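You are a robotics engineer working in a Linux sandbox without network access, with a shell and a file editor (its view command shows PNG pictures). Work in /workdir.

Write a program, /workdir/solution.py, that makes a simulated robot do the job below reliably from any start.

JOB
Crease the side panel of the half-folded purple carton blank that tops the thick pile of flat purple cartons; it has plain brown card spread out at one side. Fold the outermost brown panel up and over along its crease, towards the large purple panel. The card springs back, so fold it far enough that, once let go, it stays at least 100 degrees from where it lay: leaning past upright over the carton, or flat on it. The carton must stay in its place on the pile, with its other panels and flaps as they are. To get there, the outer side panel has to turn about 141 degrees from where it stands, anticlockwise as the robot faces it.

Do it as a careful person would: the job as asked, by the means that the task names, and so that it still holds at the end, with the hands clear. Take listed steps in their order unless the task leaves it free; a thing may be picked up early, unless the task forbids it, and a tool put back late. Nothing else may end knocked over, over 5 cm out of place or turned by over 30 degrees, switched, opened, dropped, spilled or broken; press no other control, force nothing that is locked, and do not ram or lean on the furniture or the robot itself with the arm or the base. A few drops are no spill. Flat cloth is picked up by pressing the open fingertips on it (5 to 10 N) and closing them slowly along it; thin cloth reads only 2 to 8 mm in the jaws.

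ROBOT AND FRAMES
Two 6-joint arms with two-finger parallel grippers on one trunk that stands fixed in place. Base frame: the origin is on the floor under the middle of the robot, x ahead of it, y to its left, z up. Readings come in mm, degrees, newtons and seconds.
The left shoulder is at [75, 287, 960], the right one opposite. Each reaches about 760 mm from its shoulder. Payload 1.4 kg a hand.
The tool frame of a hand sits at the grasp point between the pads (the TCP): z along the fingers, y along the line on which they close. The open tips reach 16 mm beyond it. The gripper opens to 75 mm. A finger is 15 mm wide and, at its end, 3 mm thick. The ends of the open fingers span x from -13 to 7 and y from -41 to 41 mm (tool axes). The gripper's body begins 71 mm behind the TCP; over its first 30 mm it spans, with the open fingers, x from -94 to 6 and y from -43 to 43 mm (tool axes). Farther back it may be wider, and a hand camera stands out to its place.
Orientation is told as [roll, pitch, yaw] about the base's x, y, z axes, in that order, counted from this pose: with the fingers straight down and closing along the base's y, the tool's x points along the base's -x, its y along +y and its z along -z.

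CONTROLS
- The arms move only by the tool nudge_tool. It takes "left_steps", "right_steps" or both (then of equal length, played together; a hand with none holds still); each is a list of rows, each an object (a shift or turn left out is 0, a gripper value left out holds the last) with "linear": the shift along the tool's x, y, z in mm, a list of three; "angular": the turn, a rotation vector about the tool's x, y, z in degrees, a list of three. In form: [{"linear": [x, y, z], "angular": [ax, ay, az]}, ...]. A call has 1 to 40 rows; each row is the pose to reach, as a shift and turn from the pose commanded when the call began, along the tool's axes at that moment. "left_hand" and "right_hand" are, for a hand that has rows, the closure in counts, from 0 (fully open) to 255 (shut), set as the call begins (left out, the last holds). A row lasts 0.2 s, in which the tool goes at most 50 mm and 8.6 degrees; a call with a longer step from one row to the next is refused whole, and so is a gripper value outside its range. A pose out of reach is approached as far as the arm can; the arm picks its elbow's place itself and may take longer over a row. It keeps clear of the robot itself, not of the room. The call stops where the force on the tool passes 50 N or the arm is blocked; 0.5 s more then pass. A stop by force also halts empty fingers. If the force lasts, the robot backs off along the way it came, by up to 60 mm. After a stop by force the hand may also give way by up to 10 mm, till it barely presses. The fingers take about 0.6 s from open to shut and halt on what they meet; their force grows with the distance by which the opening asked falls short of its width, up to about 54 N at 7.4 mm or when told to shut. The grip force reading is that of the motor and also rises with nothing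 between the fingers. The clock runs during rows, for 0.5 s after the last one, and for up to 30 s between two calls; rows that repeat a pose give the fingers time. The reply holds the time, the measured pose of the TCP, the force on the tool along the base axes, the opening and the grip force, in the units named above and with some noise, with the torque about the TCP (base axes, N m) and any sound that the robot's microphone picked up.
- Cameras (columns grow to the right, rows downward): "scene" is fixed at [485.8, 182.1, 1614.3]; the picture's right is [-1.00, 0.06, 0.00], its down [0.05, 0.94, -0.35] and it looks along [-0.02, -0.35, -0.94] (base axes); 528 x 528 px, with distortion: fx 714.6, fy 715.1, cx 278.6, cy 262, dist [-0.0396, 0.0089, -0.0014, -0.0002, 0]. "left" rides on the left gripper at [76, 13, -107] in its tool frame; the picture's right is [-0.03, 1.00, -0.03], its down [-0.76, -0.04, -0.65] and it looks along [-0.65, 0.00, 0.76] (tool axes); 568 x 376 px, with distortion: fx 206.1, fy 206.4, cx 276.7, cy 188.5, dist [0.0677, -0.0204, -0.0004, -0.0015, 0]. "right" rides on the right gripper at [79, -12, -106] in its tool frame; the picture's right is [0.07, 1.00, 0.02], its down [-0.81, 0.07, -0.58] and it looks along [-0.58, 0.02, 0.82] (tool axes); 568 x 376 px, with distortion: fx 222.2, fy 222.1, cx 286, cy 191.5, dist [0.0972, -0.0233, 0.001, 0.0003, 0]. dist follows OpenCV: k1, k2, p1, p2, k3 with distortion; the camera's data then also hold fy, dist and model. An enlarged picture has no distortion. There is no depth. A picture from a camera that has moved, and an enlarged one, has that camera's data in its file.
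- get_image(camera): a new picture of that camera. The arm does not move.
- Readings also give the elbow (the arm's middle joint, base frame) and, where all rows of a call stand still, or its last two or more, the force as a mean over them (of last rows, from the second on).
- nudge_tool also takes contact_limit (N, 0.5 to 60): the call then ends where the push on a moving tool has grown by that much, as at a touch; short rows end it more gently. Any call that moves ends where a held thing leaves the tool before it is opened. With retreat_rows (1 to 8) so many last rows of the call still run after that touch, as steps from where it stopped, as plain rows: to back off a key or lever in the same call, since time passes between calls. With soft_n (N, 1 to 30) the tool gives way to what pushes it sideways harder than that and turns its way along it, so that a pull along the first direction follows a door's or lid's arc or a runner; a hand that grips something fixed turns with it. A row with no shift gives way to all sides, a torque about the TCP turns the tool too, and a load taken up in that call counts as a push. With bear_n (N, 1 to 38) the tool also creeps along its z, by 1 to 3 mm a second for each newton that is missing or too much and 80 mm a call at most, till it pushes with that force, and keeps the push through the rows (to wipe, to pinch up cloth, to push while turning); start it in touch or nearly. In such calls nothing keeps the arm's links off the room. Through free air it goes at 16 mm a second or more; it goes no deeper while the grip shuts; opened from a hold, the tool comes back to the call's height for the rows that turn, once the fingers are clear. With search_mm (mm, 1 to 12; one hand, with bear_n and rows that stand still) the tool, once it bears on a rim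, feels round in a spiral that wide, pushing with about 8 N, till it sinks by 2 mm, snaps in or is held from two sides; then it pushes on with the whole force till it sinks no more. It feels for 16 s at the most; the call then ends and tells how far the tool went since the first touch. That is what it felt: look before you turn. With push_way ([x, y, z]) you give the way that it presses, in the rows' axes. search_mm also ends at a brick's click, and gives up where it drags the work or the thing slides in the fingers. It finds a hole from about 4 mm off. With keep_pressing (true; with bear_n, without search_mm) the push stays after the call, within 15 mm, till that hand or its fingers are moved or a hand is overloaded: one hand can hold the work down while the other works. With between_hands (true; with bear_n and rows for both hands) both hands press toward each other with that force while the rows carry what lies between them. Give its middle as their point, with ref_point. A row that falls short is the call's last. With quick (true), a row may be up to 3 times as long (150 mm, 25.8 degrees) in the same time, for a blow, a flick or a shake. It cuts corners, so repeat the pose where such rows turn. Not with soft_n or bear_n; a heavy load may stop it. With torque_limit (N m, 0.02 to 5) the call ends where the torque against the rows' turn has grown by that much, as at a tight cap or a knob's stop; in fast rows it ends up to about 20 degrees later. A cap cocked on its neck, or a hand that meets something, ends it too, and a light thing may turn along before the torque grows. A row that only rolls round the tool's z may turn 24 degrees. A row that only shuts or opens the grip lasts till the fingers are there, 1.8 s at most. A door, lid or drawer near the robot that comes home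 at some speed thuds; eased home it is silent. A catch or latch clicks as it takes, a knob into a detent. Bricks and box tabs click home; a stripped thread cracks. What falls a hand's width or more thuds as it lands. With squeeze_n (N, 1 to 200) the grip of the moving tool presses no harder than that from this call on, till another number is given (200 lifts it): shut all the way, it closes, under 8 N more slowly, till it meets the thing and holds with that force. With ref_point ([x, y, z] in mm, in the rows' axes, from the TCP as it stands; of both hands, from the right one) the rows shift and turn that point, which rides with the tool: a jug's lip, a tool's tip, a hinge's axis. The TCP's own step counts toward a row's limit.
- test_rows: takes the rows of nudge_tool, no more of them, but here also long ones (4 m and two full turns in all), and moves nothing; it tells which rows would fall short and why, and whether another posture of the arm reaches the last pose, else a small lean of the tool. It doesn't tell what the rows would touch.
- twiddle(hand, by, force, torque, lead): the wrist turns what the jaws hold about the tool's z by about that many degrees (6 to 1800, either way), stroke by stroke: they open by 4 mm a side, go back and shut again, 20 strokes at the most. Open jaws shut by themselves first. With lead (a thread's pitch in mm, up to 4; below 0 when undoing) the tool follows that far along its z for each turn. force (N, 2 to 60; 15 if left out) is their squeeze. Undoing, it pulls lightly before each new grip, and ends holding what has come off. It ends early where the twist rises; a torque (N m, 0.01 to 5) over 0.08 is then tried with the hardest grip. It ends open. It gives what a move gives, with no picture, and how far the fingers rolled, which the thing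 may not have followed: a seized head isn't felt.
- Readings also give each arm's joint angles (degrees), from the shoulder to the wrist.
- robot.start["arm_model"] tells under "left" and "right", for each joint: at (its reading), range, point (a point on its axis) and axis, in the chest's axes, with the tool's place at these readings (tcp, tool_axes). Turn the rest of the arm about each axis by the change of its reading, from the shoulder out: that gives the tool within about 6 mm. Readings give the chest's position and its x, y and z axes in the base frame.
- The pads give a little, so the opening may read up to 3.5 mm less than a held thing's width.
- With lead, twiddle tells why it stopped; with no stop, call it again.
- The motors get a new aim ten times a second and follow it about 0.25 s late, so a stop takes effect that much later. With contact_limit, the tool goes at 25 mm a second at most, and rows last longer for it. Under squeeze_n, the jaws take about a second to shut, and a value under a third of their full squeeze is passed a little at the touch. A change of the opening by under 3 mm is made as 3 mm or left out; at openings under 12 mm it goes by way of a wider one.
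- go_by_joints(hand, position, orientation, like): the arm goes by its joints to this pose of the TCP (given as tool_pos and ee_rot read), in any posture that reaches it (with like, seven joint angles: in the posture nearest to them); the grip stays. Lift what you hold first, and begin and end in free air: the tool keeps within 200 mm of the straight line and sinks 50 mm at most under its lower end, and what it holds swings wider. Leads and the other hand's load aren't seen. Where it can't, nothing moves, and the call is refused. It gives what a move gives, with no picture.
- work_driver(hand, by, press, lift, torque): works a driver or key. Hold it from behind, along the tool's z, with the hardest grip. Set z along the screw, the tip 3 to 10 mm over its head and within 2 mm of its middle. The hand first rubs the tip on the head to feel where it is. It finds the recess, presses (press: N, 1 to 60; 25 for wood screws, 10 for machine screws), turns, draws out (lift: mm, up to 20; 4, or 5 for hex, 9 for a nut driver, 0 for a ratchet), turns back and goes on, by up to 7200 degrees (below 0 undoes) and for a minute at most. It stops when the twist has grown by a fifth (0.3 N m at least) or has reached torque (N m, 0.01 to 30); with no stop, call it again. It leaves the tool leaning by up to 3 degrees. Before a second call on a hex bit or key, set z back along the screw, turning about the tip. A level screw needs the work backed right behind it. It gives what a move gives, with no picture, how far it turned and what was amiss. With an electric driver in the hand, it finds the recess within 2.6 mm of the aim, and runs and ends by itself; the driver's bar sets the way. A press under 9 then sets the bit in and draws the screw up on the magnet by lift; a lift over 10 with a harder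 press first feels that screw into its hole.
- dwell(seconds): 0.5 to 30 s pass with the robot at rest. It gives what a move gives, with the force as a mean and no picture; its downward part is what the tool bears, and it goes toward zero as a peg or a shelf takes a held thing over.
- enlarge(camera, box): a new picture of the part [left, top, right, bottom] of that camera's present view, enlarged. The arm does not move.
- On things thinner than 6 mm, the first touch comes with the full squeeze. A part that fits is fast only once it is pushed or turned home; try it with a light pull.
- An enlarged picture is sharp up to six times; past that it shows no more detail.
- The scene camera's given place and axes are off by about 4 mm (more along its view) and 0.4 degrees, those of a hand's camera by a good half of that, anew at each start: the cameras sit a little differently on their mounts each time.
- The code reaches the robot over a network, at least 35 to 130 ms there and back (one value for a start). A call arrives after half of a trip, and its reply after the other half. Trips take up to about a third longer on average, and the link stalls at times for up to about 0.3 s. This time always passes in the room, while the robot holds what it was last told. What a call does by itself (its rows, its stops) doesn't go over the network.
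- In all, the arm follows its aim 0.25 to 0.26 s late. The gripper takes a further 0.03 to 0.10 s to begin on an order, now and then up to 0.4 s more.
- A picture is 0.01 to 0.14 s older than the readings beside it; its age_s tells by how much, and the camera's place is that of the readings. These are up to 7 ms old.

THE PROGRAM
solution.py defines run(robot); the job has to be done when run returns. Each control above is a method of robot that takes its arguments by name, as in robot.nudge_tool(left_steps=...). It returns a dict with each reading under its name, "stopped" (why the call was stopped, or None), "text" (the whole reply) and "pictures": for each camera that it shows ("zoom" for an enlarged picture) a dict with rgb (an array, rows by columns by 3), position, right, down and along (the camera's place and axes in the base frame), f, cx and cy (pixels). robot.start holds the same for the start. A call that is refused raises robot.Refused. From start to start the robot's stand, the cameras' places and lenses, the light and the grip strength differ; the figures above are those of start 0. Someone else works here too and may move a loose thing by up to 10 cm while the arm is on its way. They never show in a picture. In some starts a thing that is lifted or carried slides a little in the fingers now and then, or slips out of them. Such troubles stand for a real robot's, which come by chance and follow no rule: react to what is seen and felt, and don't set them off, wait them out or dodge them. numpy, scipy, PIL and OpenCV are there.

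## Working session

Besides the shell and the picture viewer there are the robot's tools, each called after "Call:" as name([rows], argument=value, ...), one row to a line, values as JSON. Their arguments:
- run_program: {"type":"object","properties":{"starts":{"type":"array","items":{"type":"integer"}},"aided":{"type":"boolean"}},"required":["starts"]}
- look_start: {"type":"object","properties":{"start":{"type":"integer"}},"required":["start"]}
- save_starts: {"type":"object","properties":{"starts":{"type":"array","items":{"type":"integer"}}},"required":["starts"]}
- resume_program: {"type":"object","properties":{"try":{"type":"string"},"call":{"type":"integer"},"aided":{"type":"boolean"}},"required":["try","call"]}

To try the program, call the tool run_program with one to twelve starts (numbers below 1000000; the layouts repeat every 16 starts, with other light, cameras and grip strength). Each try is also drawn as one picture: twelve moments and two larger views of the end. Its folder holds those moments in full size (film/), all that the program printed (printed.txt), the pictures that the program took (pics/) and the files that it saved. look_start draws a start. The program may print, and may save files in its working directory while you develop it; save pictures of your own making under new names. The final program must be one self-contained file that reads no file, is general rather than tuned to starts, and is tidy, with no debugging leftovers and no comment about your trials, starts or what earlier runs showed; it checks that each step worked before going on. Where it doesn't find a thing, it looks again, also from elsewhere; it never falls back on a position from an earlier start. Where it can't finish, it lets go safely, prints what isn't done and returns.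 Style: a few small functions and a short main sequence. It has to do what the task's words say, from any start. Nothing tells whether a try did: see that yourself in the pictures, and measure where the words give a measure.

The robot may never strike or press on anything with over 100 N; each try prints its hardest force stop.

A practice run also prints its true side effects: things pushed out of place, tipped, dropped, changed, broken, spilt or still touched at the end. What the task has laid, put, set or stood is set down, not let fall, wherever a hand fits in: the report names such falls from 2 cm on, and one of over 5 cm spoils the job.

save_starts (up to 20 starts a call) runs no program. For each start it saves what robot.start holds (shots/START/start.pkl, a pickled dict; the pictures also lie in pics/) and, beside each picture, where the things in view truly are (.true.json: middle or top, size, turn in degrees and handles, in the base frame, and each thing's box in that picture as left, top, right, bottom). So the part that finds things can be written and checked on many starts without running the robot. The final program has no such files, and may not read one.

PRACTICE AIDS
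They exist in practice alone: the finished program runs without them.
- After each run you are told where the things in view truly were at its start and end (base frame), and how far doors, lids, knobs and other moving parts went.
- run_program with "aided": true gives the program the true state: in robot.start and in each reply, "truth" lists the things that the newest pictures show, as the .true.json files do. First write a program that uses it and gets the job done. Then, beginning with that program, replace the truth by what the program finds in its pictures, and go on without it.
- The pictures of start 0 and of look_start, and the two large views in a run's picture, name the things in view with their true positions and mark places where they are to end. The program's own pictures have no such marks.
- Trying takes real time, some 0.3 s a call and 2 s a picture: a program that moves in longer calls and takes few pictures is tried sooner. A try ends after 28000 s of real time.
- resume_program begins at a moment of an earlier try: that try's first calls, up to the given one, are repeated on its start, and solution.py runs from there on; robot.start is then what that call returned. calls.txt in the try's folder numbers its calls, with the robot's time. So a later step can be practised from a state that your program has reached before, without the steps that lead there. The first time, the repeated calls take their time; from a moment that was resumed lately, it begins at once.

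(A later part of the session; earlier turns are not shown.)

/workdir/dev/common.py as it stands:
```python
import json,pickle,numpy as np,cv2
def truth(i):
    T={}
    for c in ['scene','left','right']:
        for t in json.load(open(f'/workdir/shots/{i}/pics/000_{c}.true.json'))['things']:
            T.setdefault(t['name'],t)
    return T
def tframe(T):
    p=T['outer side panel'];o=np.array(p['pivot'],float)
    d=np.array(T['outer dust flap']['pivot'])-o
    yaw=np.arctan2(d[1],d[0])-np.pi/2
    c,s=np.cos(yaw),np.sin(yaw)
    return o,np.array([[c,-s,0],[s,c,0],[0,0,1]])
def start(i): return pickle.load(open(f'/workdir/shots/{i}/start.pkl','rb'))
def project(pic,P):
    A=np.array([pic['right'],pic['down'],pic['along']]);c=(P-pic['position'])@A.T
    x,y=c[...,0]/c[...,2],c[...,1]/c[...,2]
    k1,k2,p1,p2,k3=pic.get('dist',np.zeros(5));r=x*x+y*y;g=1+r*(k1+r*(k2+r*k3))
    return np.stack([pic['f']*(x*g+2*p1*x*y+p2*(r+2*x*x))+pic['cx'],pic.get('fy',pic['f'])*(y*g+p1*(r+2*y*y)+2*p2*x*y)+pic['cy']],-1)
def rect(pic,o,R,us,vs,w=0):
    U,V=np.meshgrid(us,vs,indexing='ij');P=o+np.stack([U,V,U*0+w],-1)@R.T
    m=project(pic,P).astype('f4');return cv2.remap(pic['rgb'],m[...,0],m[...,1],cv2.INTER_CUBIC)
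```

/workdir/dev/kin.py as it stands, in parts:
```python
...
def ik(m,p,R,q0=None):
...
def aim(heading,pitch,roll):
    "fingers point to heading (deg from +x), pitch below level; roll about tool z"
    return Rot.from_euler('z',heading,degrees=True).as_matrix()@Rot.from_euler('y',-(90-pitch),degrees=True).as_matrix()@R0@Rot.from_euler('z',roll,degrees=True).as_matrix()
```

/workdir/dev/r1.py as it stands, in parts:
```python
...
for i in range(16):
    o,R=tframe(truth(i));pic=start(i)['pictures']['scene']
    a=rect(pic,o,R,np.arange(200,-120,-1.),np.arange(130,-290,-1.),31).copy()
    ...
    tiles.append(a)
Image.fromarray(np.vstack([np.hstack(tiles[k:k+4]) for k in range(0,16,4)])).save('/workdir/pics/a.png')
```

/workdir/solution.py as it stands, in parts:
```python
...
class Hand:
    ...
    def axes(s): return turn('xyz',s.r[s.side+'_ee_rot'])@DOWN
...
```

```bash
cd /workdir; head -34 runs/004_start0/printed.txt
```

```text
left t 2.8 err [-5.6  1.9 -0.7] [0.4 0.4 0.3] F [-8.1, 2.2, -2.7] [19.3, 28.7, 0.0, 75.3, 36.6, 91.2, 1.0] None
    lview {'outer side panel': -0.5} [552.0, -43.0, 796.0]
left t 4.5 err [ 7.  -3.4  6.3] [-0.1 -0.6 -0.1] F [-4.8, 1.5, 1.2] [18.2, 45.1, 0.0, 79.8, 14.5, 90.1, 0.0] None
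left t 5.3 err [-1.1  0.4 -3.8] [0.1 0.2 0. ] F [2.5, -1.2, 0.1] [18.1, 45.0, 0.0, 83.3, 11.9, 90.0, 0.0] None
    labove {'outer side panel': -0.5} [552.0, -43.0, 796.0]
left t 6.7 err [ 1.7 -0.9  5.4] [-0.  -0.3  0. ] F [0.1, -0.9, 1.6] [18.1, 46.0, 0.0, 83.4, 10.3, 90.1, 0.0] None
left t 7.9 err [ 0.5 -0.4  1.5] [-0.1 -0.5  0. ] F [-1.4, 1.7, 3.2] [18.1, 46.7, 0.0, 84.7, 8.1, 90.1, 0.0] None
left t 9.1 err [ 1.5 -0.6  8.4] [-0.7 -0.5 -0.4] F [-1.5, -0.5, 3.6] [17.8, 47.2, 0.0, 84.9, 7.2, 89.2, -0.1] None
left t 10.3 err [ 4.9 -2.9 10.5] [-0.7 -1.1 -0.3] F [-8.9, 2.9, 7.4] [18.1, 47.9, 0.0, 84.4, 6.5, 89.6, -0.1] None
left t 11.5 err [ 8.  -3.4 12.2] [-0.7 -2.  -0.2] F [-1.3, 0.8, 7.4] [18.1, 48.1, 0.0, 84.5, 5.3, 89.8, -0.1] None
left t 12.8 err [10.8 -2.9 11. ] [-0.9 -2.7 -0. ] F [-4.3, 1.1, 9.5] [18.0, 48.3, 0.0, 84.7, 4.2, 89.9, -0.1] None
    lhold {'outer side panel': -0.6} [563.0, -45.0, 795.0]
right t 16.1 err [1.1 0.4 5.9] [-0.2 -0.2  0.2] F [0.2, 0.4, 2.3] [8.9, 12.2, 0.0, 130.3, -22.1, 79.8, 83.8] None
    rview {'outer side panel': -0.7} [567.0, -46.0, 795.0]
right t 17.6 err [15.6 -1.7 17.7] [-2.3  5.4 -0.2] F [1.4, -0.9, 3.6] [10.3, 36.0, 0.0, 152.4, -87.4, 80.1, 87.7] None
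    rview2 {'outer side panel': -0.7} [567.0, -46.0, 795.0]
right t 18.5 err [14.6 -1.8 93.8] [-2.5  5.8 -0.2] F [-0.1, -0.4, 3.0] [10.3, 36.6, 0.0, 152.4, -87.6, 80.1, 87.7] None
right t 19.4 err [13.7 -1.6 89.9] [-2.5  6.2 -0.1] F [0.2, -0.7, 2.5] [10.3, 37.4, 0.0, 152.4, -88.0, 80.1, 87.7] None
    rlow {'outer side panel': -0.8} [568.0, -46.0, 795.0]
right t 20.3 err [-32.2 -19.9  88.3] [-2.5  6.2 -0.1] F [-1.8, -1.6, 4.6] [10.3, 37.9, 0.0, 152.2, -88.3, 80.1, 87.7] None
right t 21.3 err [-66.4 -32.8  81.1] [-2.5  6.1  0.1] F [-1.0, -1.1, 1.6] [10.7, 39.8, 0.0, 150.1, -88.1, 80.2, 87.8] None
    under {'outer side panel': -0.8} [568.0, -46.0, 795.0]
right t 22.6 err [-58.  -28.1  59.2] [-2.3  5.2 -2.5] F [-1.1, -1.3, 3.1] [10.8, 42.6, 0.0, 146.3, -88.1, 79.9, 87.9] None
    0 {'outer side panel': -0.9} [568.0, -46.0, 795.0]
right t 24.4 err [-38.9 -16.9  26.3] [-1.8  4.  -1.4] F [-2.3, -0.5, 3.0] [11.6, 49.1, 0.0, 138.2, -87.7, 79.6, 88.1] None
    15 {'outer side panel': -0.9, 'outer dust flap': -0.0} [568.0, -46.0, 795.0]
right t 26.5 err [-0.1 -1.4  3.7] [-0.2 -0.2 -0.2] F [-4.1, -2.1, 3.9] [12.9, 57.3, 0.0, 124.2, -86.6, 79.6, 88.7] None
    30 {'outer side panel': -1.0, 'outer dust flap': -0.0} [568.0, -46.0, 795.0]
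right t 27.8 err [ -4.8   0.8 -13.1] [0.2 1.1 0.4] F [-1.5, -1.3, -2.2] [14.5, 54.3, 0.0, 123.4, -78.4, 80.5, 89.0] None
    45 {'outer side panel': -1.0, 'outer dust flap': -0.0} [568.0, -46.0, 795.0]
right t 29.4 err [ 0.6 -0.7 -1.5] [0.3 0.3 0.2] F [0.4, -0.8, -4.2] [16.1, 47.9, 0.0, 122.6, -68.8, 82.4, 88.8] None
    60 {'outer side panel': -1.0, 'outer dust flap': -0.0} [568.0, -46.0, 795.0]
right t 30.7 err [ 1.2 -0.3  0.6] [-0.4  0.1 -0. ] F [-0.4, -1.3, -3.3] [18.7, 44.4, 0.0, 120.7, -60.0, 85.4, 88.5] None
    75 {'outer side panel': -1.1} [568.0, -46.0, 795.0]
```

View /workdir/runs/004_start0/film.png

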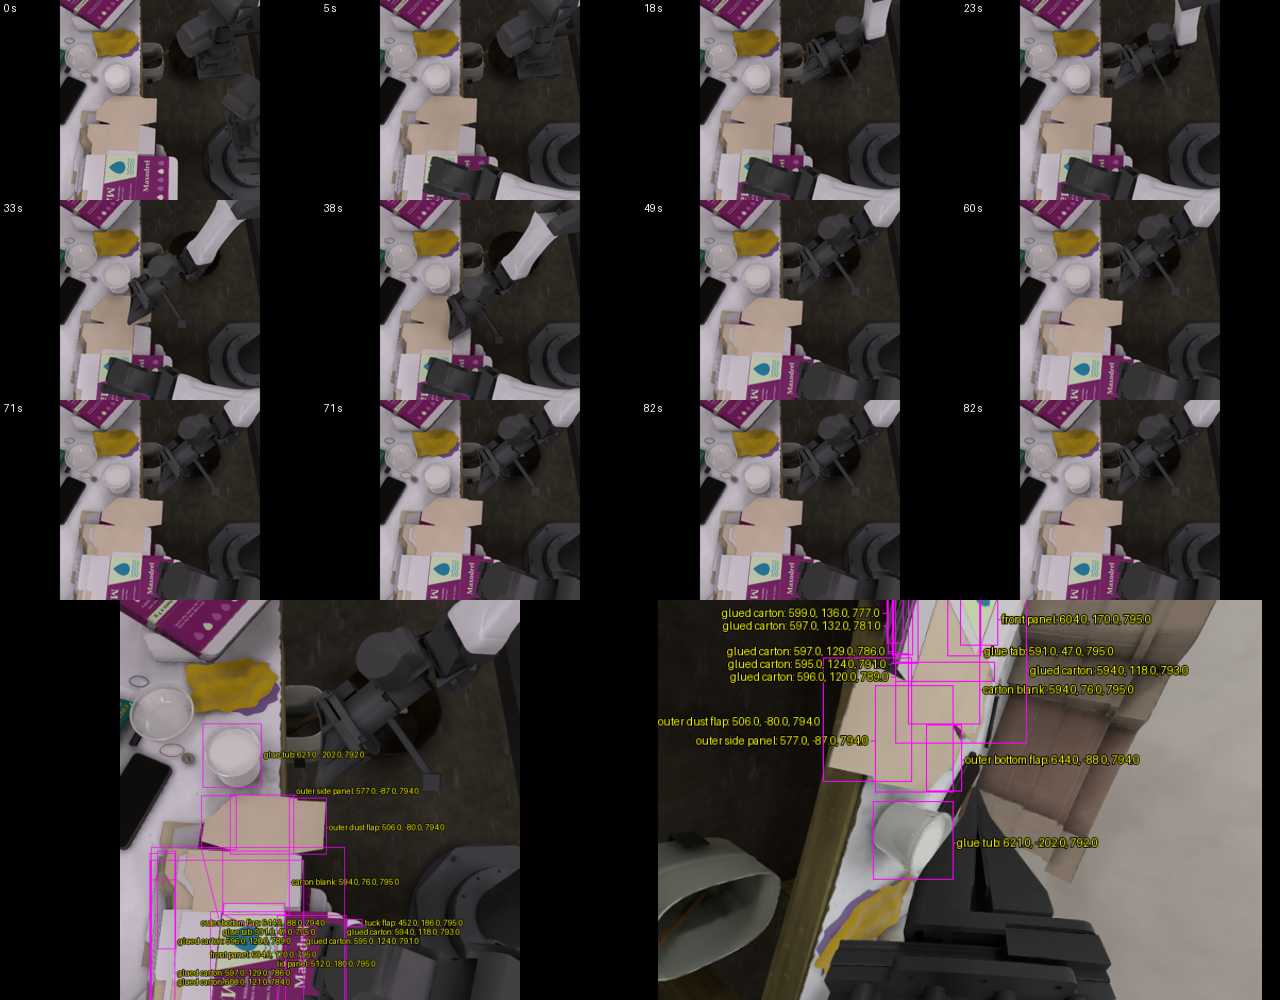

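```bash
cd /workdir/dev; cat > r2.py <<'E'
from common import *
from kin import *
def turn(a,d): return Rot.from_euler(a,d,degrees=True).as_matrix()
def ramp(al,ga):
    return turn('x',-al)@turn('z',ga)@np.array([[0,0,1],[1,0,0],[0,1,0.]])
print(aim(0,0,90).round(2), ramp(0,0))
for i in range(16):
    o,C=tframe(truth(i));m=start(i)['arm_model']['right']
    s=f'{i} {o}'
    for (u,v,w,al,ga) in [(-70,-100,-25,35,25),(-25,-115,-25,35,25),(5,-65,-18,35,25),(22,0,65,40,30),(20,50,15,45,38),(20,50,15,50,42)]:
        R=C@ramp(al,ga); R=R@turn('z',0)
        q,e=ik(m,o+C@[u,v,w]-R@[0,-39,16],R,[20,60,0,90,-30,90,70])
        s+=f' | {q[[3,4,5,6]].round().astype(int)} {e:.0f}'
    print(s)
E
python3 r2.py; cd ..; cat > dev/sheet.py <<'E'
import pickle,sys,cv2,numpy as np
from PIL import Image
L=pickle.load(open(sys.argv[1]+'/log.pkl','rb'))
L=[l for l in L if l[1] in('left','right','scene','zoom')]
idx=[int(a) for a in sys.argv[2:]] or range(len(L))
T=[]
for i in idx:
    tag,cam,r=L[i][:3];a=r['pictures'][cam]['rgb'].copy()
    if a.shape[0]==528: a=cv2.resize(a,(376,376))
    b=np.zeros((376,568,3),'u1');b[:a.shape[0],:a.shape[1]]=a
    cv2.putText(b,f'{i} {tag} {cam}',(5,20),0,0.6,(255,255,0),2);T.append(b)
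while len(T)%3:T.append(T[0]*0)
Image.fromarray(np.vstack([np.hstack(T[k:k+3]) for k in range(0,len(T),3)])).save('/workdir/pics/a.png')
E
python3 dev/sheet.py runs/004_start0 0 1 2 3 4 9
```

```text
[[-0.  0.  1.]
 [ 1.  0.  0.]
 [-0.  1. -0.]] [[0. 0. 1.]
 [1. 0. 0.]
 [0. 1. 0.]]
0 [552. -43. 796.] | [147 -88  94  59] 4 | [139 -83  89  57] 0 | [128 -72  94  59] 0 | [114 -40  97  57] 0 | [101 -30  96  55] 0 | [ 95 -20  95  51] 0
1 [652.  91. 809.] | [109 -58  95  59] 0 | [ 98 -52  91  58] 0 | [ 81 -41  95  59] 0 | [53 -9 97 56] 0 | [14 13 95 54] 10 | [14 17 94 51] 22
2 [638.  97. 799.] | [111 -61  97  59] 0 | [101 -55  93  58] 0 | [ 84 -44  97  59] 0 | [ 59 -13  98  57] 0 | [14 13 96 55] 3 | [14 17 95 51] 16
3 [564. -18. 790.] | [143 -87 104  61] 0 | [136 -81  98  60] 0 | [123 -70 102  61] 0 | [107 -37 104  59] 0 | [ 92 -26 101  57] 0 | [ 86 -16 100  54] 0
4 [614.  20. 792.] | [126 -73  91  58] 0 | [116 -66  87  57] 0 | [103 -57  92  58] 0 | [ 86 -28  94  55] 0 | [ 69 -15  93  53] 0 | [61 -4 92 49] 0
5 [578.  76. 805.] | [128 -72  98  60] 0 | [119 -66  93  58] 0 | [105 -56  97  59] 0 | [ 86 -25  99  57] 0 | [ 68 -12  97  55] 0 | [59 -1 96 52] 0
6 [597. -44. 799.] | [139 -82  99  60] 0 | [131 -75  93  58] 0 | [118 -65  98  60] 0 | [102 -34 100  57] 0 | [ 87 -23  98  56] 0 | [ 80 -12  96  52] 0
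7 [603.  30. 790.] | [129 -75 102  61] 0 | [121 -69  97  59] 0 | [107 -59 101  60] 0 | [ 88 -28 102  58] 0 | [ 69 -15 100  56] 0 | [61 -4 98 53] 0
8 [562.  49. 800.] | [135 -78 104  61] 0 | [128 -73  98  60] 0 | [114 -62 102  61] 0 | [ 96 -31 103  59] 0 | [ 80 -19 101  57] 0 | [72 -8 99 54] 0
9 [567.   8. 805.] | [139 -80  94  59] 0 | [130 -74  89  57] 0 | [118 -64  94  59] 0 | [102 -33  97  56] 0 | [ 88 -23  95  54] 0 | [ 81 -12  94  51] 0
10 [605.  37. 806.] | [128 -71  98  60] 0 | [119 -66  93  58] 0 | [105 -55  98  60] 0 | [ 86 -25  99  57] 0 | [ 67 -12  97  55] 0 | [58 -1 96 52] 0
11 [638. -35. 798.] | [127 -73  89  57] 0 | [117 -65  85  56] 0 | [104 -56  90  58] 0 | [ 88 -27  93  55] 0 | [ 71 -15  91  52] 0 | [63 -4 90 49] 0
12 [607.   6. 798.] | [131 -75 102  61] 0 | [123 -70  97  59] 0 | [110 -59 101  60] 0 | [ 91 -29 102  58] 0 | [ 73 -16  99  56] 0 | [65 -5 98 53] 0
13 [644.  17. 798.] | [120 -68  92  58] 0 | [110 -61  88  57] 0 | [ 96 -51  93  58] 0 | [ 77 -22  95  56] 0 | [56 -7 93 53] 0 | [44  6 92 50] 0
14 [605.  81. 801.] | [122 -68 101  60] 0 | [113 -62  96  59] 0 | [ 98 -52 100  60] 0 | [ 76 -21 101  58] 0 | [53 -6 98 56] 0 | [40  8 97 53] 0
15 [628.  77. 799.] | [116 -65  96  59] 0 | [106 -58  92  58] 0 | [ 91 -48  95  59] 0 | [ 69 -18  97  56] 0 | [43 -1 95 54] 0 | [14 21 94 51] 0
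```

View /workdir/pics/a.png

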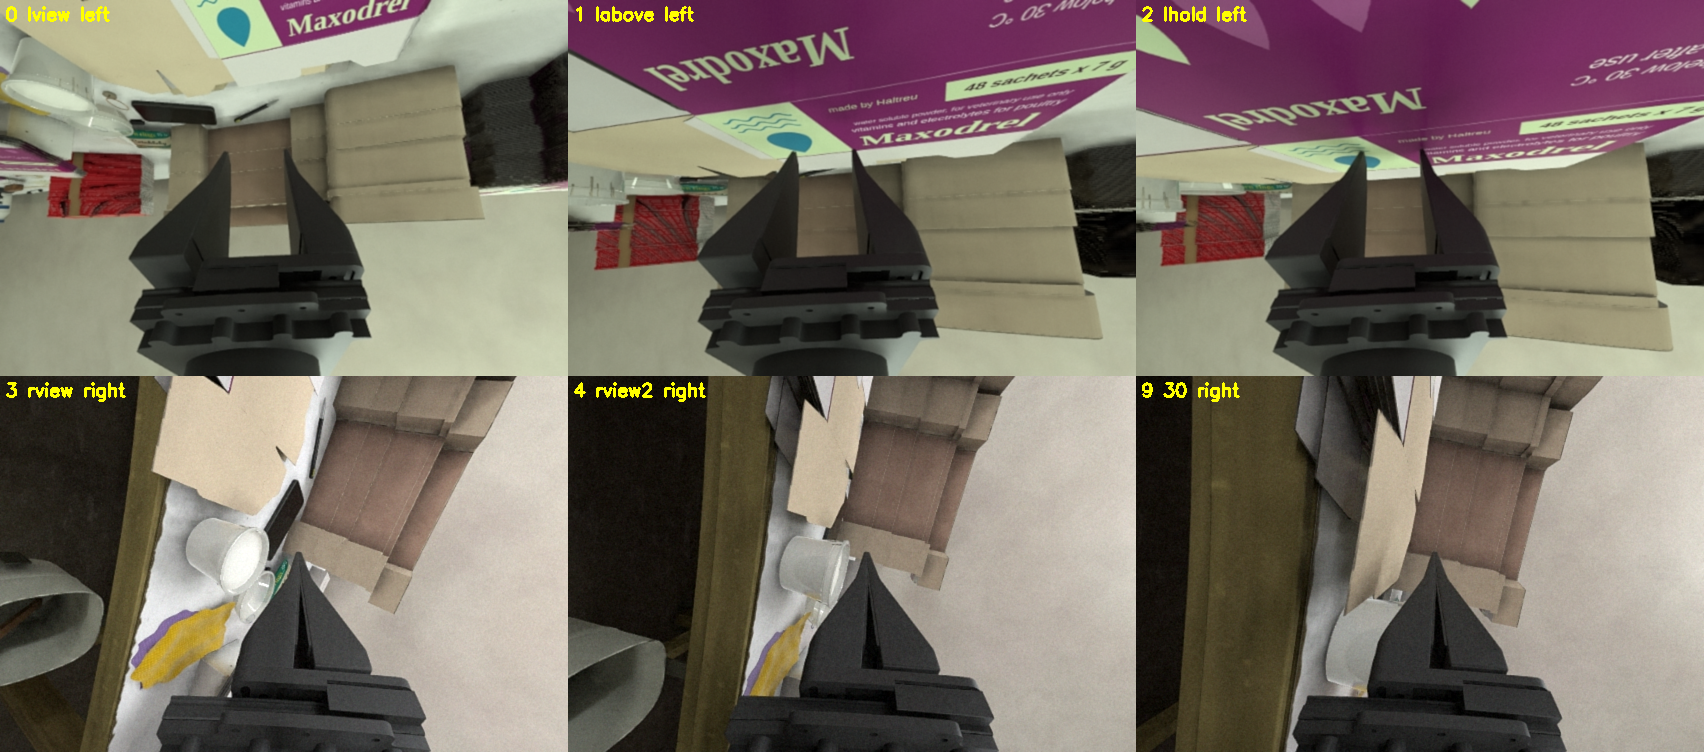

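```bash
cd /workdir; cat > dev/base.py <<'E'
import numpy as np, pickle
from scipy.spatial.transform import Rotation
DOWN=np.diag([-1.,1,-1])
LOG=[];MOV=[]
def turn(axis,deg): return Rotation.from_euler(axis,deg,degrees=True).as_matrix()
def pose(axes=np.eye(3),at=(0,0,0)):
    T=np.eye(4);T[:3,:3]=axes;T[:3,3]=at;return T
def rotvec(R): return Rotation.from_matrix(R).as_rotvec()
def gap(a,b): return np.r_[b[:3,3]-a[:3,3],rotvec(b[:3,:3]@a[:3,:3].T)]
def shifted(T,tw): return pose(Rotation.from_rotvec(tw[3:]).as_matrix()@T[:3,:3],T[:3,3]+tw[:3])
def aim(heading,pitch,roll): return turn('z',heading)@turn('y',pitch-90)@DOWN@turn('z',roll)
def ramp(al,ga): return turn('x',-al)@turn('z',ga)@np.array([[0,0,1],[1,0,0],[0,1,0.]])
def at(axes,point,tip): return pose(axes,np.array(point,float)-axes@tip)
GIVE=1/np.array([80,80,80,80,10,10,10.])/1000
class Arm:
    def __init__(s,robot,side):
        s.robot,s.side,s.r=robot,side,robot.start
        s.m=robot.start['arm_model'][side]; s.chest=np.array(robot.start['chest position'])
        s.cmd=s.pose
    @property
    def pose(s): return pose(turn('xyz',s.r[s.side+'_ee_rot'])@DOWN,s.r[s.side+'_tool_pos'])
    @property
    def q(s): return np.array(s.r[s.side+'_joint angles'])
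    def chain(s,q):
        T=pose(at=s.chest);ax=[];pt=[]
        for a,p,d in zip(np.array(s.m['axis']),np.array(s.m['point']),np.radians(q-s.m['at'])):
            ax.append(T[:3,:3]@a);pt.append(T[:3,:3]@p+T[:3,3])
            R=Rotation.from_rotvec(a*d).as_matrix();T=T@pose(R,p-R@p)
        T=T@pose(np.array(s.m['tool_axes']).T,s.m['tcp'])
        return T,np.c_[np.cross(ax,T[:3,3]-pt),ax].T
    def send(s,goals,step=30,grip=None,**opt):
        rows=[];last=s.cmd
        for g in goals:
            tw=gap(last,g);n=int(max(np.linalg.norm(tw[:3])/step,np.degrees(np.linalg.norm(tw[3:]))/7))+1
            for k in range(1,n+1):
                D=np.linalg.inv(s.cmd)@shifted(last,tw*k/n)
                rows.append({'linear':D[:3,3].tolist(),'angular':np.degrees(rotvec(D[:3,:3])).tolist()})
            last=g
        if grip is not None: opt[s.side+'_hand']=grip
        s.r=s.robot.nudge_tool(**{s.side+'_steps':rows},**opt);s.cmd=last
        MOV.append((s.side,s.cmd,s.r))
        e=gap(s.cmd,s.pose)
        print(s.side,'t',s.r['t'],'lag',e[:3].round(1),np.degrees(e[3:]).round(1),'F',s.r[s.side+'_contact_force'],'p',s.r[s.side+'_tool_pos'],s.r[s.side+'_joint angles'],s.r['stopped'])
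    def go(s,T,fix=0,**k):
        s.send([T],**k)
        for i in range(fix): s.track(T)
    def track(s,T,**k):
        s.send([shifted(T,gap(s.pose,s.cmd))],**k)
        print('      err',gap(T,s.pose)[:3].round(1))
def snap(robot,cam,tag,box=None):
    r=robot.enlarge(camera=cam,box=box) if box else robot.get_image(camera=cam);LOG.append((tag,'zoom' if box else cam,r))
    T={t['name']:t for t in r.get('truth',[])}
    print('   ',tag,{k:T[k].get('now') for k in ('outer side panel','outer dust flap') if k in T},T.get('outer side panel',{}).get('pivot'),T.get('outer side panel',{}).get('axis'))
def true_frame(r):
    T={t['name']:t for t in r['truth']}
    o=np.array(T['outer side panel']['pivot']);d=np.array(T['outer dust flap']['pivot'])-o
    return pose(turn('z',np.degrees(np.arctan2(d[1],d[0]))-90),o)
E
cat dev/base.py > solution.py; cat >> solution.py <<'E'
def run(robot):
    C=true_frame(robot.start)
    L,R=Arm(robot,'left'),Arm(robot,'right')
    if abs(C[0,3]-578)<2:
        for b in ([240,0,528,288],[240,130,490,380]): snap(robot,'scene','z',b)
    LT=np.array([7,0,16.]);RT=np.array([0,-39,16.])
    hp=(C@[45,165,0,1]);A=aim(np.degrees(np.arctan2(hp[1]-300,hp[0]-60)-np.arctan2(C[1,0],C[0,0])),52,0)
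    R.go(C@at(aim(25,60,45),(-10,-50,130),RT));snap(robot,'right','rview')
    R.go(C@at(aim(25,40,60),(-20,-60,100),RT));snap(robot,'right','rview')
    R.go(C@at(ramp(38,28),(-40,-60,50),RT));snap(robot,'right','rview')
    L.go(C@at(A,(-40,140,120),LT),grip=100);snap(robot,'left','lview')
    L.go(C@at(A,(55,165,22),LT),fix=1);snap(robot,'left','labove')
    above=L.cmd
    J=L.chain(L.q)[1];tw=J@(GIVE*(J.T@[0,0,-1,0,0,0]));print('give',tw)
    for k in range(1,7):
        L.send([shifted(above,tw*2*k)],step=6)
    snap(robot,'left','lhold')
    A=ramp(38,28)
    R.go(C@at(A,(-25,-120,30),RT))
    R.go(C@at(A,(-25,-118,-28),RT),fix=1,step=15);snap(robot,'right','rlow')
    R.track(C@at(A,(-12,-88,-25),RT),step=10)
    R.track(C@at(A,(5,-68,-18),RT),step=10);snap(robot,'right','under')
    for th in (0,15,30,45,60,75,90,105,120,135,150,160):
        r=np.interp(th,[0,60,150],[68,68,48]);u=np.interp(th,[0,45],[10,20]);al=np.interp(th,[30,135],[38,38]);ga=np.interp(th,[30,135],[28,35])
        R.track(C@at(ramp(al,ga),(u,-r*np.cos(np.radians(th)),r*np.sin(np.radians(th))),RT),step=8)
        snap(robot,'right',th)
    robot.dwell(seconds=2)
    R.go(C@at(ramp(al,ga),(15,-15,50),RT),step=10);snap(robot,'right','rel')
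    R.go(C@at(ramp(al,ga),(-80,-15,50),RT),step=20);snap(robot,'right','rel2');snap(robot,'left','rel2')
    L.send([shifted(above,-tw*4)],step=10)
    L.go(C@at(L.pose[:3,:3],(-40,200,150),LT))
    for k in range(3):
        robot.dwell(seconds=10);snap(robot,'right','end')
    pickle.dump(LOG,open('log.pkl','wb'));pickle.dump((robot.start,MOV),open('mov.pkl','wb'))
E
```

```text
(no output)
```

Call:
run_program(starts=[5], aided=true)

```text
start 5: the program ran to its end; ended at 84 s after 65 calls; force stops 0; side effects: none; picture: runs/005_start5/film.png
truly, at the start (base frame, mm): outer side panel middle [626.0, 31.0, 804.0], turned to -0.5 degrees (shut 0.0, open 180.0); tuck flap middle [463.0, 282.0, 804.0], turned to -0.0 degrees (shut 0.0, open 90.0); lid panel middle [523.0, 285.0, 805.0], turned to 0.4 degrees (shut 0.0, open -90.0); outer dust flap middle [555.0, 27.0, 804.0], turned to -0.0 degrees (shut 0.0, open 90.0); glue tab middle [620.0, 165.0, 805.0], turned to -0.0 degrees (shut 0.0, open 90.0); carton blank middle [619.0, 195.0, 804.0], turned -87.0 degrees; glued carton middle [587.0, 241.0, 803.0], turned -87.0 degrees; glued carton middle [588.0, 247.0, 800.0], turned -88.0 degrees; glued carton middle [590.0, 243.0, 798.0], turned -87.0 degrees; front panel middle [615.0, 289.0, 805.0], turned to 180.0 degrees (shut 180.0, open 0.0); glued carton middle [591.0, 252.0, 795.0], turned -88.0 degrees; glued carton middle [595.0, 245.0, 793.0], turned -86.0 degrees; glued carton middle [591.0, 255.0, 791.0], turned -88.0 degrees; glued carton middle [600.0, 248.0, 788.0], turned -86.0 degrees; glued carton middle [595.0, 259.0, 786.0], turned -88.0 degrees; glued carton middle [605.0, 252.0, 784.0], turned -85.0 degrees
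truly, at the end (base frame, mm): outer side panel middle [631.0, 102.0, 845.0], turned to 121.8 degrees (shut 0.0, open 180.0); lid panel middle [530.0, 284.0, 805.0], turned to 0.1 degrees (shut 0.0, open -90.0); tuck flap middle [470.0, 281.0, 805.0], turned to 0.0 degrees (shut 0.0, open 90.0); outer dust flap middle [559.0, 99.0, 846.0], turned to 0.1 degrees (shut 0.0, open 90.0); front panel middle [622.0, 288.0, 805.0], turned to 180.0 degrees (shut 180.0, open 0.0); glued carton middle [594.0, 241.0, 803.0], turned -87.0 degrees; glued carton middle [594.0, 247.0, 800.0], turned -88.0 degrees; glued carton middle [596.0, 243.0, 798.0], turned -87.0 degrees; glued carton middle [596.0, 252.0, 795.0], turned -88.0 degrees; carton blank middle [626.0, 195.0, 804.0], turned -87.0 degrees; glued carton middle [596.0, 255.0, 791.0], turned -88.0 degrees; glued carton middle [600.0, 245.0, 793.0], turned -86.0 degrees; glued carton middle [599.0, 259.0, 786.0], turned -88.0 degrees; glued carton middle [604.0, 248.0, 788.0], turned -86.0 degrees; glued carton middle [604.0, 263.0, 781.0], turned -89.0 degrees; glued carton middle [608.0, 252.0, 784.0], turned -85.0 degrees
truly, parts that move: outer side panel turns from 0 (shut) to 180 (open) degrees: -0.5 at the start, -0.8 to 178.6 on the way, 121.8 at the end; tuck flap turns from 0 (shut) to 90 (open) degrees: -0 at the start, -0 to -0 on the way, 0 at the end; lid panel turns from 0 (shut) to -90 (open) degrees: 0.4 at the start, 0.1 to 0.4 on the way, 0.1 at the end; outer dust flap turns from 0 (shut) to 90 (open) degrees: -0 at the start, -0 to 0.1 on the way, 0.1 at the end; glue tab turns from 0 (shut) to 90 (open) degrees: -0 at the start, -0 to -0 on the way, -0 at the end; front panel turns from 180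 (shut) to 0 (open) degrees: 180 at the start, 180 to 180.1 on the way, 180 at the end; outer bottom flap turns from 0 (shut) to 90 (open) degrees: -0 at the start, -0 to -0 on the way, -0 at the end; back bottom flap turns from 0 (shut) to 90 (open) degrees: -0 at the start, -0 to -0 on the way, -0 at the end
 -0.05, 0.0]
right t 34.8 lag [-101.1  -37.7    4.9] [-4.7  5.8  4.6] F [-5.4, -5.6, 0.1] p [580.6, 106.5, 895.8] [36.4, 50.1, 0.0, 84.7, -25.2, 96.4, 59.1] None
      err [-2.5 -1.9 -1.3]
    105 {'outer side panel': 109.5, 'outer dust flap': -0.0} [584.0, 76.0, 804.0] [-1.0, -0.05, 0.0]
right t 35.9 lag [-102.7  -39.     4.8] [-4.8  5.4  4.5] F [-5.4, -4.6, 2.3] p [581.1, 119.2, 888.5] [37.2, 52.6, 0.0, 81.5, -24.1, 96.3, 59.1] None
      err [-1.6 -1.4 -0.1]
    120 {'outer side panel': 126.1, 'outer dust flap': -0.0} [584.0, 76.0, 804.0] [-1.0, -0.05, 0.0]
right t 36.9 lag [-104.4  -38.9    3.6] [-4.7  5.6  4.5] F [-5.2, -4.7, 3.1] p [580.8, 129.5, 876.5] [37.7, 55.2, 0.0, 78.7, -23.0, 95.9, 59.8] None
      err [-1.7  0.2 -1.2]
    135 {'outer side panel': 146.1, 'outer dust flap': -0.0} [584.0, 76.0, 804.0] [-1.0, -0.05, 0.0]
right t 38.0 lag [-108.2  -40.2    0.9] [-4.9  6.4  4.7] F [-2.4, -1.7, 1.2] p [578.4, 133.3, 862.7] [38.1, 57.0, 0.0, 77.9, -23.4, 95.9, 59.9] None
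      err [-3.8 -1.3 -2.7]
    150 {'outer side panel': 165.5, 'outer dust flap': -0.0} [584.0, 76.0, 804.0] [-1.0, -0.05, 0.0]
right t 38.8 lag [-110.2  -39.9   -3.5] [-5.2  6.9  4.9] F [-6.7, -7.1, 3.0] p [580.0, 138.4, 853.4] [38.5, 59.1, 0.0, 76.4, -24.1, 96.4, 59.9] None
      err [-2.1  0.3 -4.4]
    160 {'outer side panel': 178.6, 'outer dust flap': -0.0} [584.0, 76.0, 804.0] [-1.0, -0.05, 0.0]
right t 45.2 lag [-93.8 -38.1  11.8] [-4.5  6.5  4.2] F [4.3, 3.8, -1.9] p [486.0, 39.8, 903.2] [34.4, 28.2, 0.0, 113.1, -22.6, 88.8, 56.6] None
    rel {'outer side panel': 126.1} [584.0, 75.0, 804.0] [-1.0, -0.05, 0.0]
right t 46.9 lag [-93.1 -48.6  22.4] [-5.6  7.3  5.1] F [3.6, 4.0, -0.3] p [391.8, 24.9, 913.8] [41.3, 11.6, 0.0, 132.7, -24.4, 94.3, 59.2] None
    rel2 {'outer side panel': 122.8} [584.0, 75.0, 804.0] [-1.0, -0.05, 0.0]
    rel2 {'outer side panel': 122.8} [584.0, 75.0, 804.0] [-1.0, -0.05, 0.0]
left t 50.2 lag [ -4.1  -1.1 -12.1] [ 0.1  1.7 -0.1] F [-5.6, -0.3, -1.3] p [638.4, 242.0, 853.5] [5.5, 47.2, 0.0, 74.4, 16.6, 89.3, -0.4] None
left t 52.0 lag [ 2.2 -0.1 -1.7] [ 0.  -0.4  0. ] F [4.5, 0.2, 0.4] p [525.7, 274.3, 969.9] [3.0, 14.9, 0.0, 97.5, 25.4, 89.4, -0.4] None
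    end {'outer side panel': 121.8, 'outer dust flap': 0.1} [585.0, 76.0, 805.0] [-1.0, -0.05, 0.0]
    end {'outer side panel': 121.8, 'outer dust flap': 0.1} [585.0, 76.0, 805.0] [-1.0, -0.05, 0.0]
    end {'outer side panel': 121.8, 'outer dust flap': 0.1} [585.0, 76.0, 805.0] [-1.0, -0.05, 0.0]
```

```bash
cd /workdir; head -50 runs/005_start5/printed.txt | sed "s/'outer side panel'/P/;s/'outer dust flap'/D/;s/ None$//"
```

```text
    z {P: -0.5, D: -0.0} [578.0, 76.0, 805.0] [-1.0, -0.04, 0.0]
    z {P: -0.5, D: -0.0} [578.0, 76.0, 805.0] [-1.0, -0.04, 0.0]
right t 2.5 lag [-90.7 -36.2  15.5] [-5.3  6.9  5.2] F [-0.6, -0.3, -0.1] p [480.9, 21.2, 978.1] [34.4, 60.0, 0.0, 15.0, 83.7, 91.5, 46.0]
    rview {P: -0.5, D: -0.0} [578.0, 76.0, 805.0] [-1.0, -0.04, 0.0]
right t 4.0 lag [-86.1 -36.7  13.2] [-5.7  7.4  5.2] F [7.1, 4.5, 0.6] p [474.0, 0.1, 954.4] [31.8, 23.1, 0.0, 92.4, 23.8, 90.2, 58.4]
    rview {P: -0.5, D: -0.0} [578.0, 76.0, 805.0] [-1.0, -0.04, 0.0]
right t 5.4 lag [-90.  -43.7  22.9] [-4.8  7.1  4.8] F [3.1, 1.4, 1.9] p [435.8, -12.0, 913.3] [34.6, 14.1, 0.0, 134.1, -32.8, 94.5, 56.4]
    rview {P: -0.5, D: -0.0} [578.0, 76.0, 805.0] [-1.0, -0.04, 0.0]
left t 7.9 lag [-0.5 -1.1  6. ] [ 0.1 -0.6  0.3] F [-0.2, -1.4, 1.9] p [526.8, 213.4, 947.9] [11.4, 20.3, 0.0, 93.6, 27.7, 93.8, 4.5]
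    lview {P: -0.5, D: -0.0} [578.0, 76.0, 805.0] [-1.0, -0.04, 0.0]
left t 9.5 lag [-3.3 -1.2  4.5] [0.3 0.3 0.4] F [-10.1, 0.7, -0.5] p [617.8, 242.6, 848.4] [6.0, 45.8, 0.0, 76.1, 20.4, 90.5, 0.2]
left t 10.3 lag [-2.8 -1.6  3.6] [0.3 0.2 0.4] F [-10.3, -0.2, 0.7] p [621.6, 243.4, 843.0] [5.8, 46.8, 0.0, 75.9, 19.3, 90.1, -0.1]
      err [ 0.5 -0.4 -0.9]
    labove {P: -0.5} [578.0, 76.0, 805.0] [-1.0, -0.04, 0.0]
give [-4.53942280e+00  4.55552983e-01 -6.53061776e+00  2.24428009e-03
  2.24081371e-02 -8.89924565e-06]
left t 11.5 lag [ 2.1 -1.7  8.4] [-0.2 -1.   0.1] F [1.0, -1.3, 1.3] p [617.4, 244.2, 834.8] [5.6, 47.4, 0.0, 76.0, 19.9, 89.4, -0.3]
left t 12.7 lag [ 3.4 -2.   8.4] [-0.1 -1.2  0. ] F [0.0, 0.0, 1.1] p [609.6, 244.8, 821.7] [5.6, 48.5, 0.0, 76.3, 20.9, 89.5, -0.3]
left t 13.9 lag [10.6 -2.8 18.1] [-0.3 -3.2  0. ] F [-8.6, 1.5, 3.8] p [607.7, 244.9, 818.4] [5.6, 48.7, 0.0, 76.4, 21.0, 89.5, -0.3]
left t 15.1 lag [19.7 -3.2 30.4] [-0.4 -5.5  0.1] F [-7.5, 0.2, 4.7] p [607.8, 245.4, 817.6] [5.6, 49.0, 0.0, 75.9, 21.6, 89.6, -0.3]
left t 16.3 lag [28.8 -4.2 43. ] [-0.7 -7.9  0.1] F [-0.2, 0.4, 8.7] p [607.8, 245.3, 817.1] [5.6, 49.2, 0.0, 75.6, 21.9, 89.5, -0.3]
left t 17.5 lag [38.8 -4.9 54.9] [-1.  -9.9  0.1] F [-9.0, 0.1, 10.9] p [608.7, 245.5, 816.0] [5.5, 49.9, 0.0, 74.3, 23.0, 89.4, -0.3]
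    lhold {P: -0.6} [580.0, 76.0, 804.0] [-1.0, -0.04, 0.0]
right t 18.8 lag [-88.1 -43.6  30.7] [-4.9  6.8  4.4] F [1.2, 1.4, 2.8] p [455.5, -71.2, 901.1] [23.9, 14.3, 0.0, 138.2, -37.4, 85.2, 51.8]
right t 20.2 lag [-93.4 -48.3  32.2] [-4.7  6.5  4.5] F [0.1, 0.8, 3.2] p [450.1, -73.9, 844.6] [23.9, 26.3, 0.0, 142.2, -53.6, 85.1, 51.8]
right t 21.5 lag [-104.9  -48.2   15.6] [-5.3  6.7  4.9] F [-3.5, -2.5, 4.5] p [532.0, -25.5, 795.7] [26.7, 51.5, 0.0, 120.0, -64.2, 91.0, 55.3]
      err [-11.5   0.1 -16.7]
    rlow {P: -0.7, D: -0.0} [581.0, 76.0, 804.0] [-1.0, -0.04, 0.0]
right t 23.2 lag [-104.2  -44.2   14.5] [-4.9  6.   4.9] F [-4.0, -3.2, 2.3] p [555.7, 9.0, 814.3] [29.4, 52.2, 0.0, 110.9, -57.1, 93.8, 56.6]
      err [ 0.6  4.  -1.1]
right t 24.4 lag [-106.2  -42.1    9.3] [-4.8  6.2  4.9] F [-3.3, -1.8, 2.6] p [569.2, 27.8, 817.1] [30.7, 53.8, 0.0, 104.4, -51.3, 95.1, 57.1]
      err [-2.   2.1 -5.3]
    under {P: -0.8, D: -0.0} [582.0, 76.0, 804.0] [-1.0, -0.04, 0.0]
right t 25.9 lag [-107.8  -40.2  -11.7] [-5.6  8.   4.7] F [-0.8, -0.3, -3.0] p [574.6, 27.9, 819.4] [30.4, 53.1, 0.0, 102.3, -46.6, 95.0, 57.1]
      err [ -1.6   1.9 -21. ]
    0 {P: -0.1, D: -0.0} [582.0, 76.0, 804.0] [-1.0, -0.04, 0.0]
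right t 27.6 lag [-106.4  -36.8  -18.7] [-5.9  9.   5. ] F [-1.7, 0.3, -3.2] p [580.8, 31.8, 850.9] [30.3, 49.4, 0.0, 101.0, -42.5, 94.4, 56.9]
      err [ 1.4  3.4 -7.1]
    15 {P: 19.2, D: -0.0} [584.0, 76.0, 804.0] [-1.0, -0.05, 0.0]
right t 28.8 lag [-99.8 -34.3 -12.4] [-5.4  7.8  4.9] F [-0.7, -0.9, -3.1] p [589.0, 37.9, 880.7] [30.6, 47.2, 0.0, 99.0, -40.8, 95.2, 56.8]
      err [6.6 2.5 6.3]
    30 {P: 35.9, D: -0.0} [584.0, 75.0, 804.0] [-1.0, -0.05, 0.0]
right t 29.9 lag [-96.2 -36.6 -12.2] [-5.6  7.4  4.4] F [0.3, -1.6, -3.4] p [588.9, 43.8, 888.8] [31.0, 46.0, 0.0, 97.1, -36.0, 95.0, 56.8]
      err [ 3.5 -2.3  0.2]
    45 {P: 41.4, D: -0.0} [584.0, 75.0, 804.0] [-1.0, -0.05, 0.0]
right t 31.1 lag [-95.8 -36.4 -13. ] [-5.8  7.4  4.5] F [-2.4, -2.8, -2.5] p [585.3, 60.2, 898.7] [32.5, 45.6, 0.0, 94.1, -31.6, 95.1, 57.4]
      err [ 0.4  0.2 -0.8]
    60 {P: 59.2, D: -0.0} [584.0, 76.0, 804.0] [-1.0, -0.05, 0.0]
right t 32.4 lag [-95.9 -34.4  -2.5] [-5.2  6.5  4.7] F [-4.2, -4.1, -0.1] p [584.2, 79.0, 913.8] [34.0, 45.6, 0.0, 90.5, -28.6, 95.6, 58.1]
      err [-0.   1.9 10.5]
```

View /workdir/runs/005_start5/film.png

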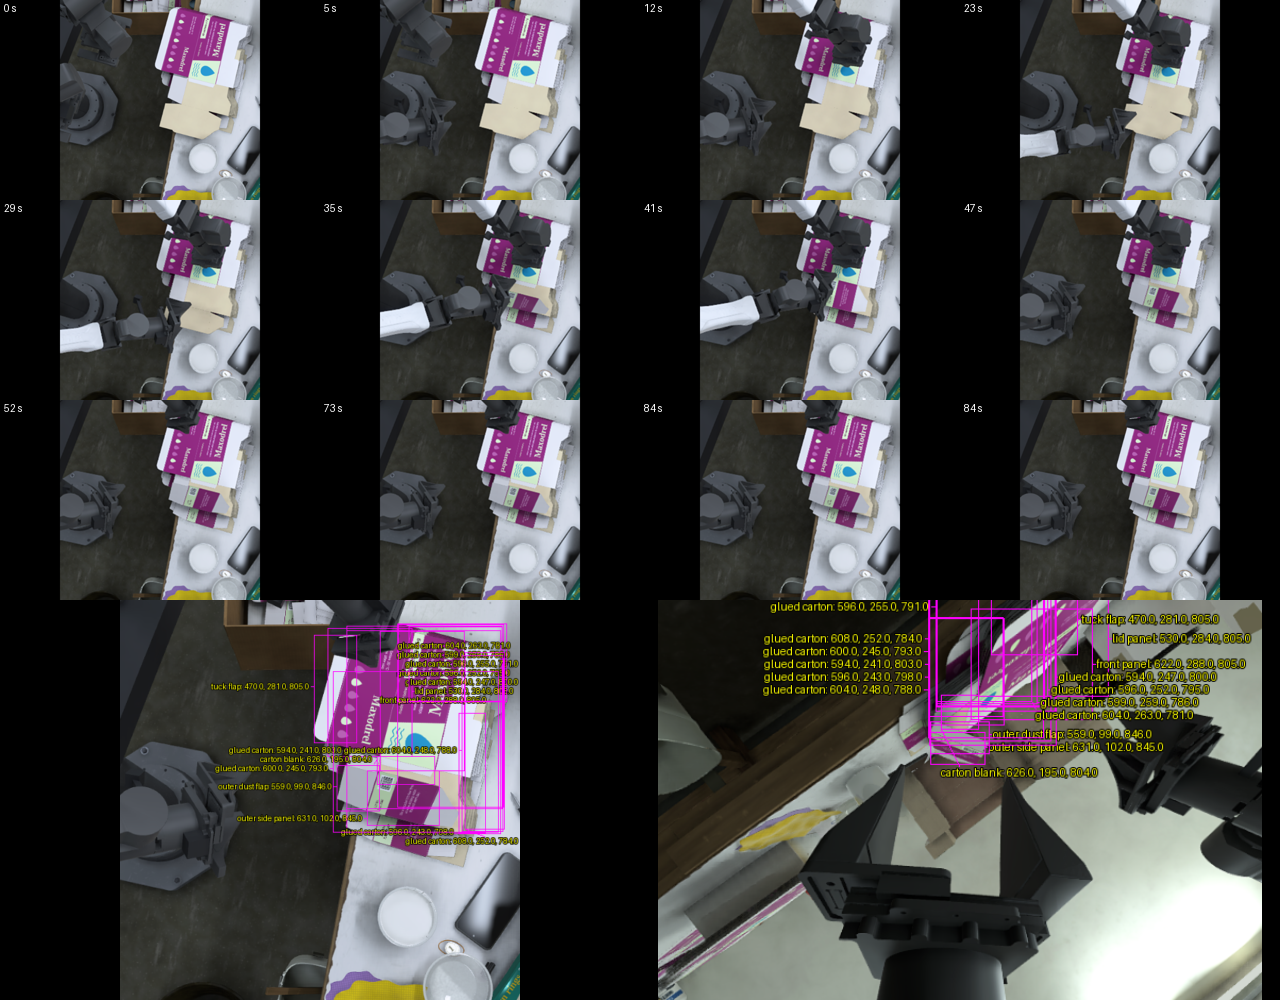

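```bash
cd /workdir/dev; cat > r3.py <<'E'
from base import *
import kin,types,sys
np.set_printoptions(suppress=True,linewidth=200)
st,M=pickle.load(open(sys.argv[1]+'/mov.pkl','rb'))
print(M[0][2]['text'][:400]); print([k for k in M[0][2]])
rb=types.SimpleNamespace(start=st)
for side,cmd,r in M:
    if side!=sys.argv[2]: continue
    A=Arm(rb,side);A.r=r
    qc,_=kin.ik(A.m,cmd[:3,3],cmd[:3,:3],A.q);qm,_=kin.ik(A.m,A.pose[:3,3],A.pose[:3,:3],A.q)
    T,J=A.chain(A.q)
    W=np.r_[np.array(r[side+'_contact_force'])/1000,r[side+'_moment']]
    i=[0,1,3,4,5,6]
    print('fkerr',gap(T,A.pose)[:3].round(1),'q',qm[i].round(1),'q-qc',(qm-qc)[i].round(2),'tau',(J.T@W)[i].round(2))
E
python3 r3.py ../runs/005_start5 left; cd ..; python3 dev/sheet.py runs/005_start5 2 3 4 8 9 12 14 18 21
```

```text
t: 2.5
left_tool_pos: [306.3, 136.5, 997.8]
left_ee_rot: [0.3, -0.2, 0.2]
left_contact_force: [-0.1, 0.4, 0.2]
left_moment: [0.0, 0.03, 0.05]
left_opening: 75.1
left_finger_force: 0.1
left_joint angles: [29.6, 13.5, 0.0, 85.4, 81.1, 90.4, 29.7]
left_elbow: [130.9, 260.0, 1217.1]
right_tool_pos: [480.9, 21.2, 978.1]
right_ee_rot: [14.7, -15.7, -13.9]
right_contact_force: [-0.6, -0.3, -0.1]
right_mo
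['stopped', 'text', 't', 'left_tool_pos', 'left_ee_rot', 'left_contact_force', 'left_moment', 'left_opening', 'left_finger_force', 'left_joint angles', 'left_elbow', 'right_tool_pos', 'right_ee_rot', 'right_contact_force', 'right_moment', 'right_opening', 'right_finger_force', 'right_joint angles', 'right_elbow', 'right hand out of reach, approached as far as the arm can', "right joints allow a turn about the tool's z of", 'chest position', 'chest axes', 'truth', 'pictures']
fkerr [ 0.  -0.2  0.2] q [11.4 20.3 93.6 27.7 93.8  4.5] q-qc [ 0.29 -0.73 -0.11  0.28  0.53  0.33] tau [ 0.61 -0.78 -0.62 -0.15 -0.16  0.08]
fkerr [-0.3 -0.  -0.1] q [ 6.  45.7 76.2 20.3 90.5  0.2] q-qc [ 0.3  -0.86  0.33  0.83  0.59  0.37] tau [0.09 1.47 3.24 2.33 0.04 0.07]
fkerr [0.2 0.1 0.6] q [ 5.8 46.7 75.9 19.2 90.  -0.1] q-qc [ 0.36 -0.75  0.41  0.54  0.71  0.4 ] tau [ 0.62  0.87  2.85  2.18 -0.16  0.12]
fkerr [ 0.1  0.4 -0.2] q [ 5.6 47.4 76.  19.9 89.4 -0.3] q-qc [ 0.16 -0.91  0.06 -0.13  0.08  0.24] tau [ 0.59 -0.82 -0.77 -0.37 -0.15  0.11]
fkerr [ 0.2 -0.1  0.6] q [ 5.6 48.5 76.2 21.1 89.5 -0.3] q-qc [ 0.2  -0.8  -0.09 -0.27  0.15  0.19] tau [-0.01 -0.6  -0.38 -0.12 -0.    0.01]
fkerr [-0.3 -0.1 -0.1] q [ 5.6 48.7 76.3 21.1 89.5 -0.3] q-qc [ 0.22 -1.67 -0.09 -1.48  0.15  0.21] tau [-0.37 -0.81  1.46  1.56  0.08  0.01]
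fkerr [0.1 0.  0. ] q [ 5.6 49.  75.8 21.6 89.6 -0.3] q-qc [ 0.19 -2.58 -0.64 -2.31  0.23  0.2 ] tau [ 0.27 -1.43  0.81  1.23 -0.09  0.06]
fkerr [0.2 0.2 0.2] q [ 5.6 49.2 75.5 22.  89.5 -0.3] q-qc [ 0.18 -3.73 -0.88 -3.29  0.17  0.28] tau [-0.22 -4.55 -2.77 -0.74  0.07 -0.01]
fkerr [-0.  -0.1 -0.1] q [ 5.5 49.9 74.3 23.  89.4 -0.3] q-qc [ 0.12 -4.52 -1.87 -3.59  0.02  0.23] tau [ 0.41 -4.62 -0.89  0.89 -0.12  0.04]
fkerr [ 0.1 -0.6 -0.1] q [ 5.6 47.3 74.3 16.6 89.4 -0.4] q-qc [0.16 1.08 0.02 0.56 0.06 0.08] tau [ 0.47  1.29  2.03  1.29 -0.12  0.06]
fkerr [0.4 0.1 0.2] q [ 3.  15.  97.3 25.5 89.5 -0.4] q-qc [ 0.03  0.25  0.28 -0.93  0.11  0.01] tau [-0.22 -0.22 -1.34 -1.07  0.1  -0.03]
```

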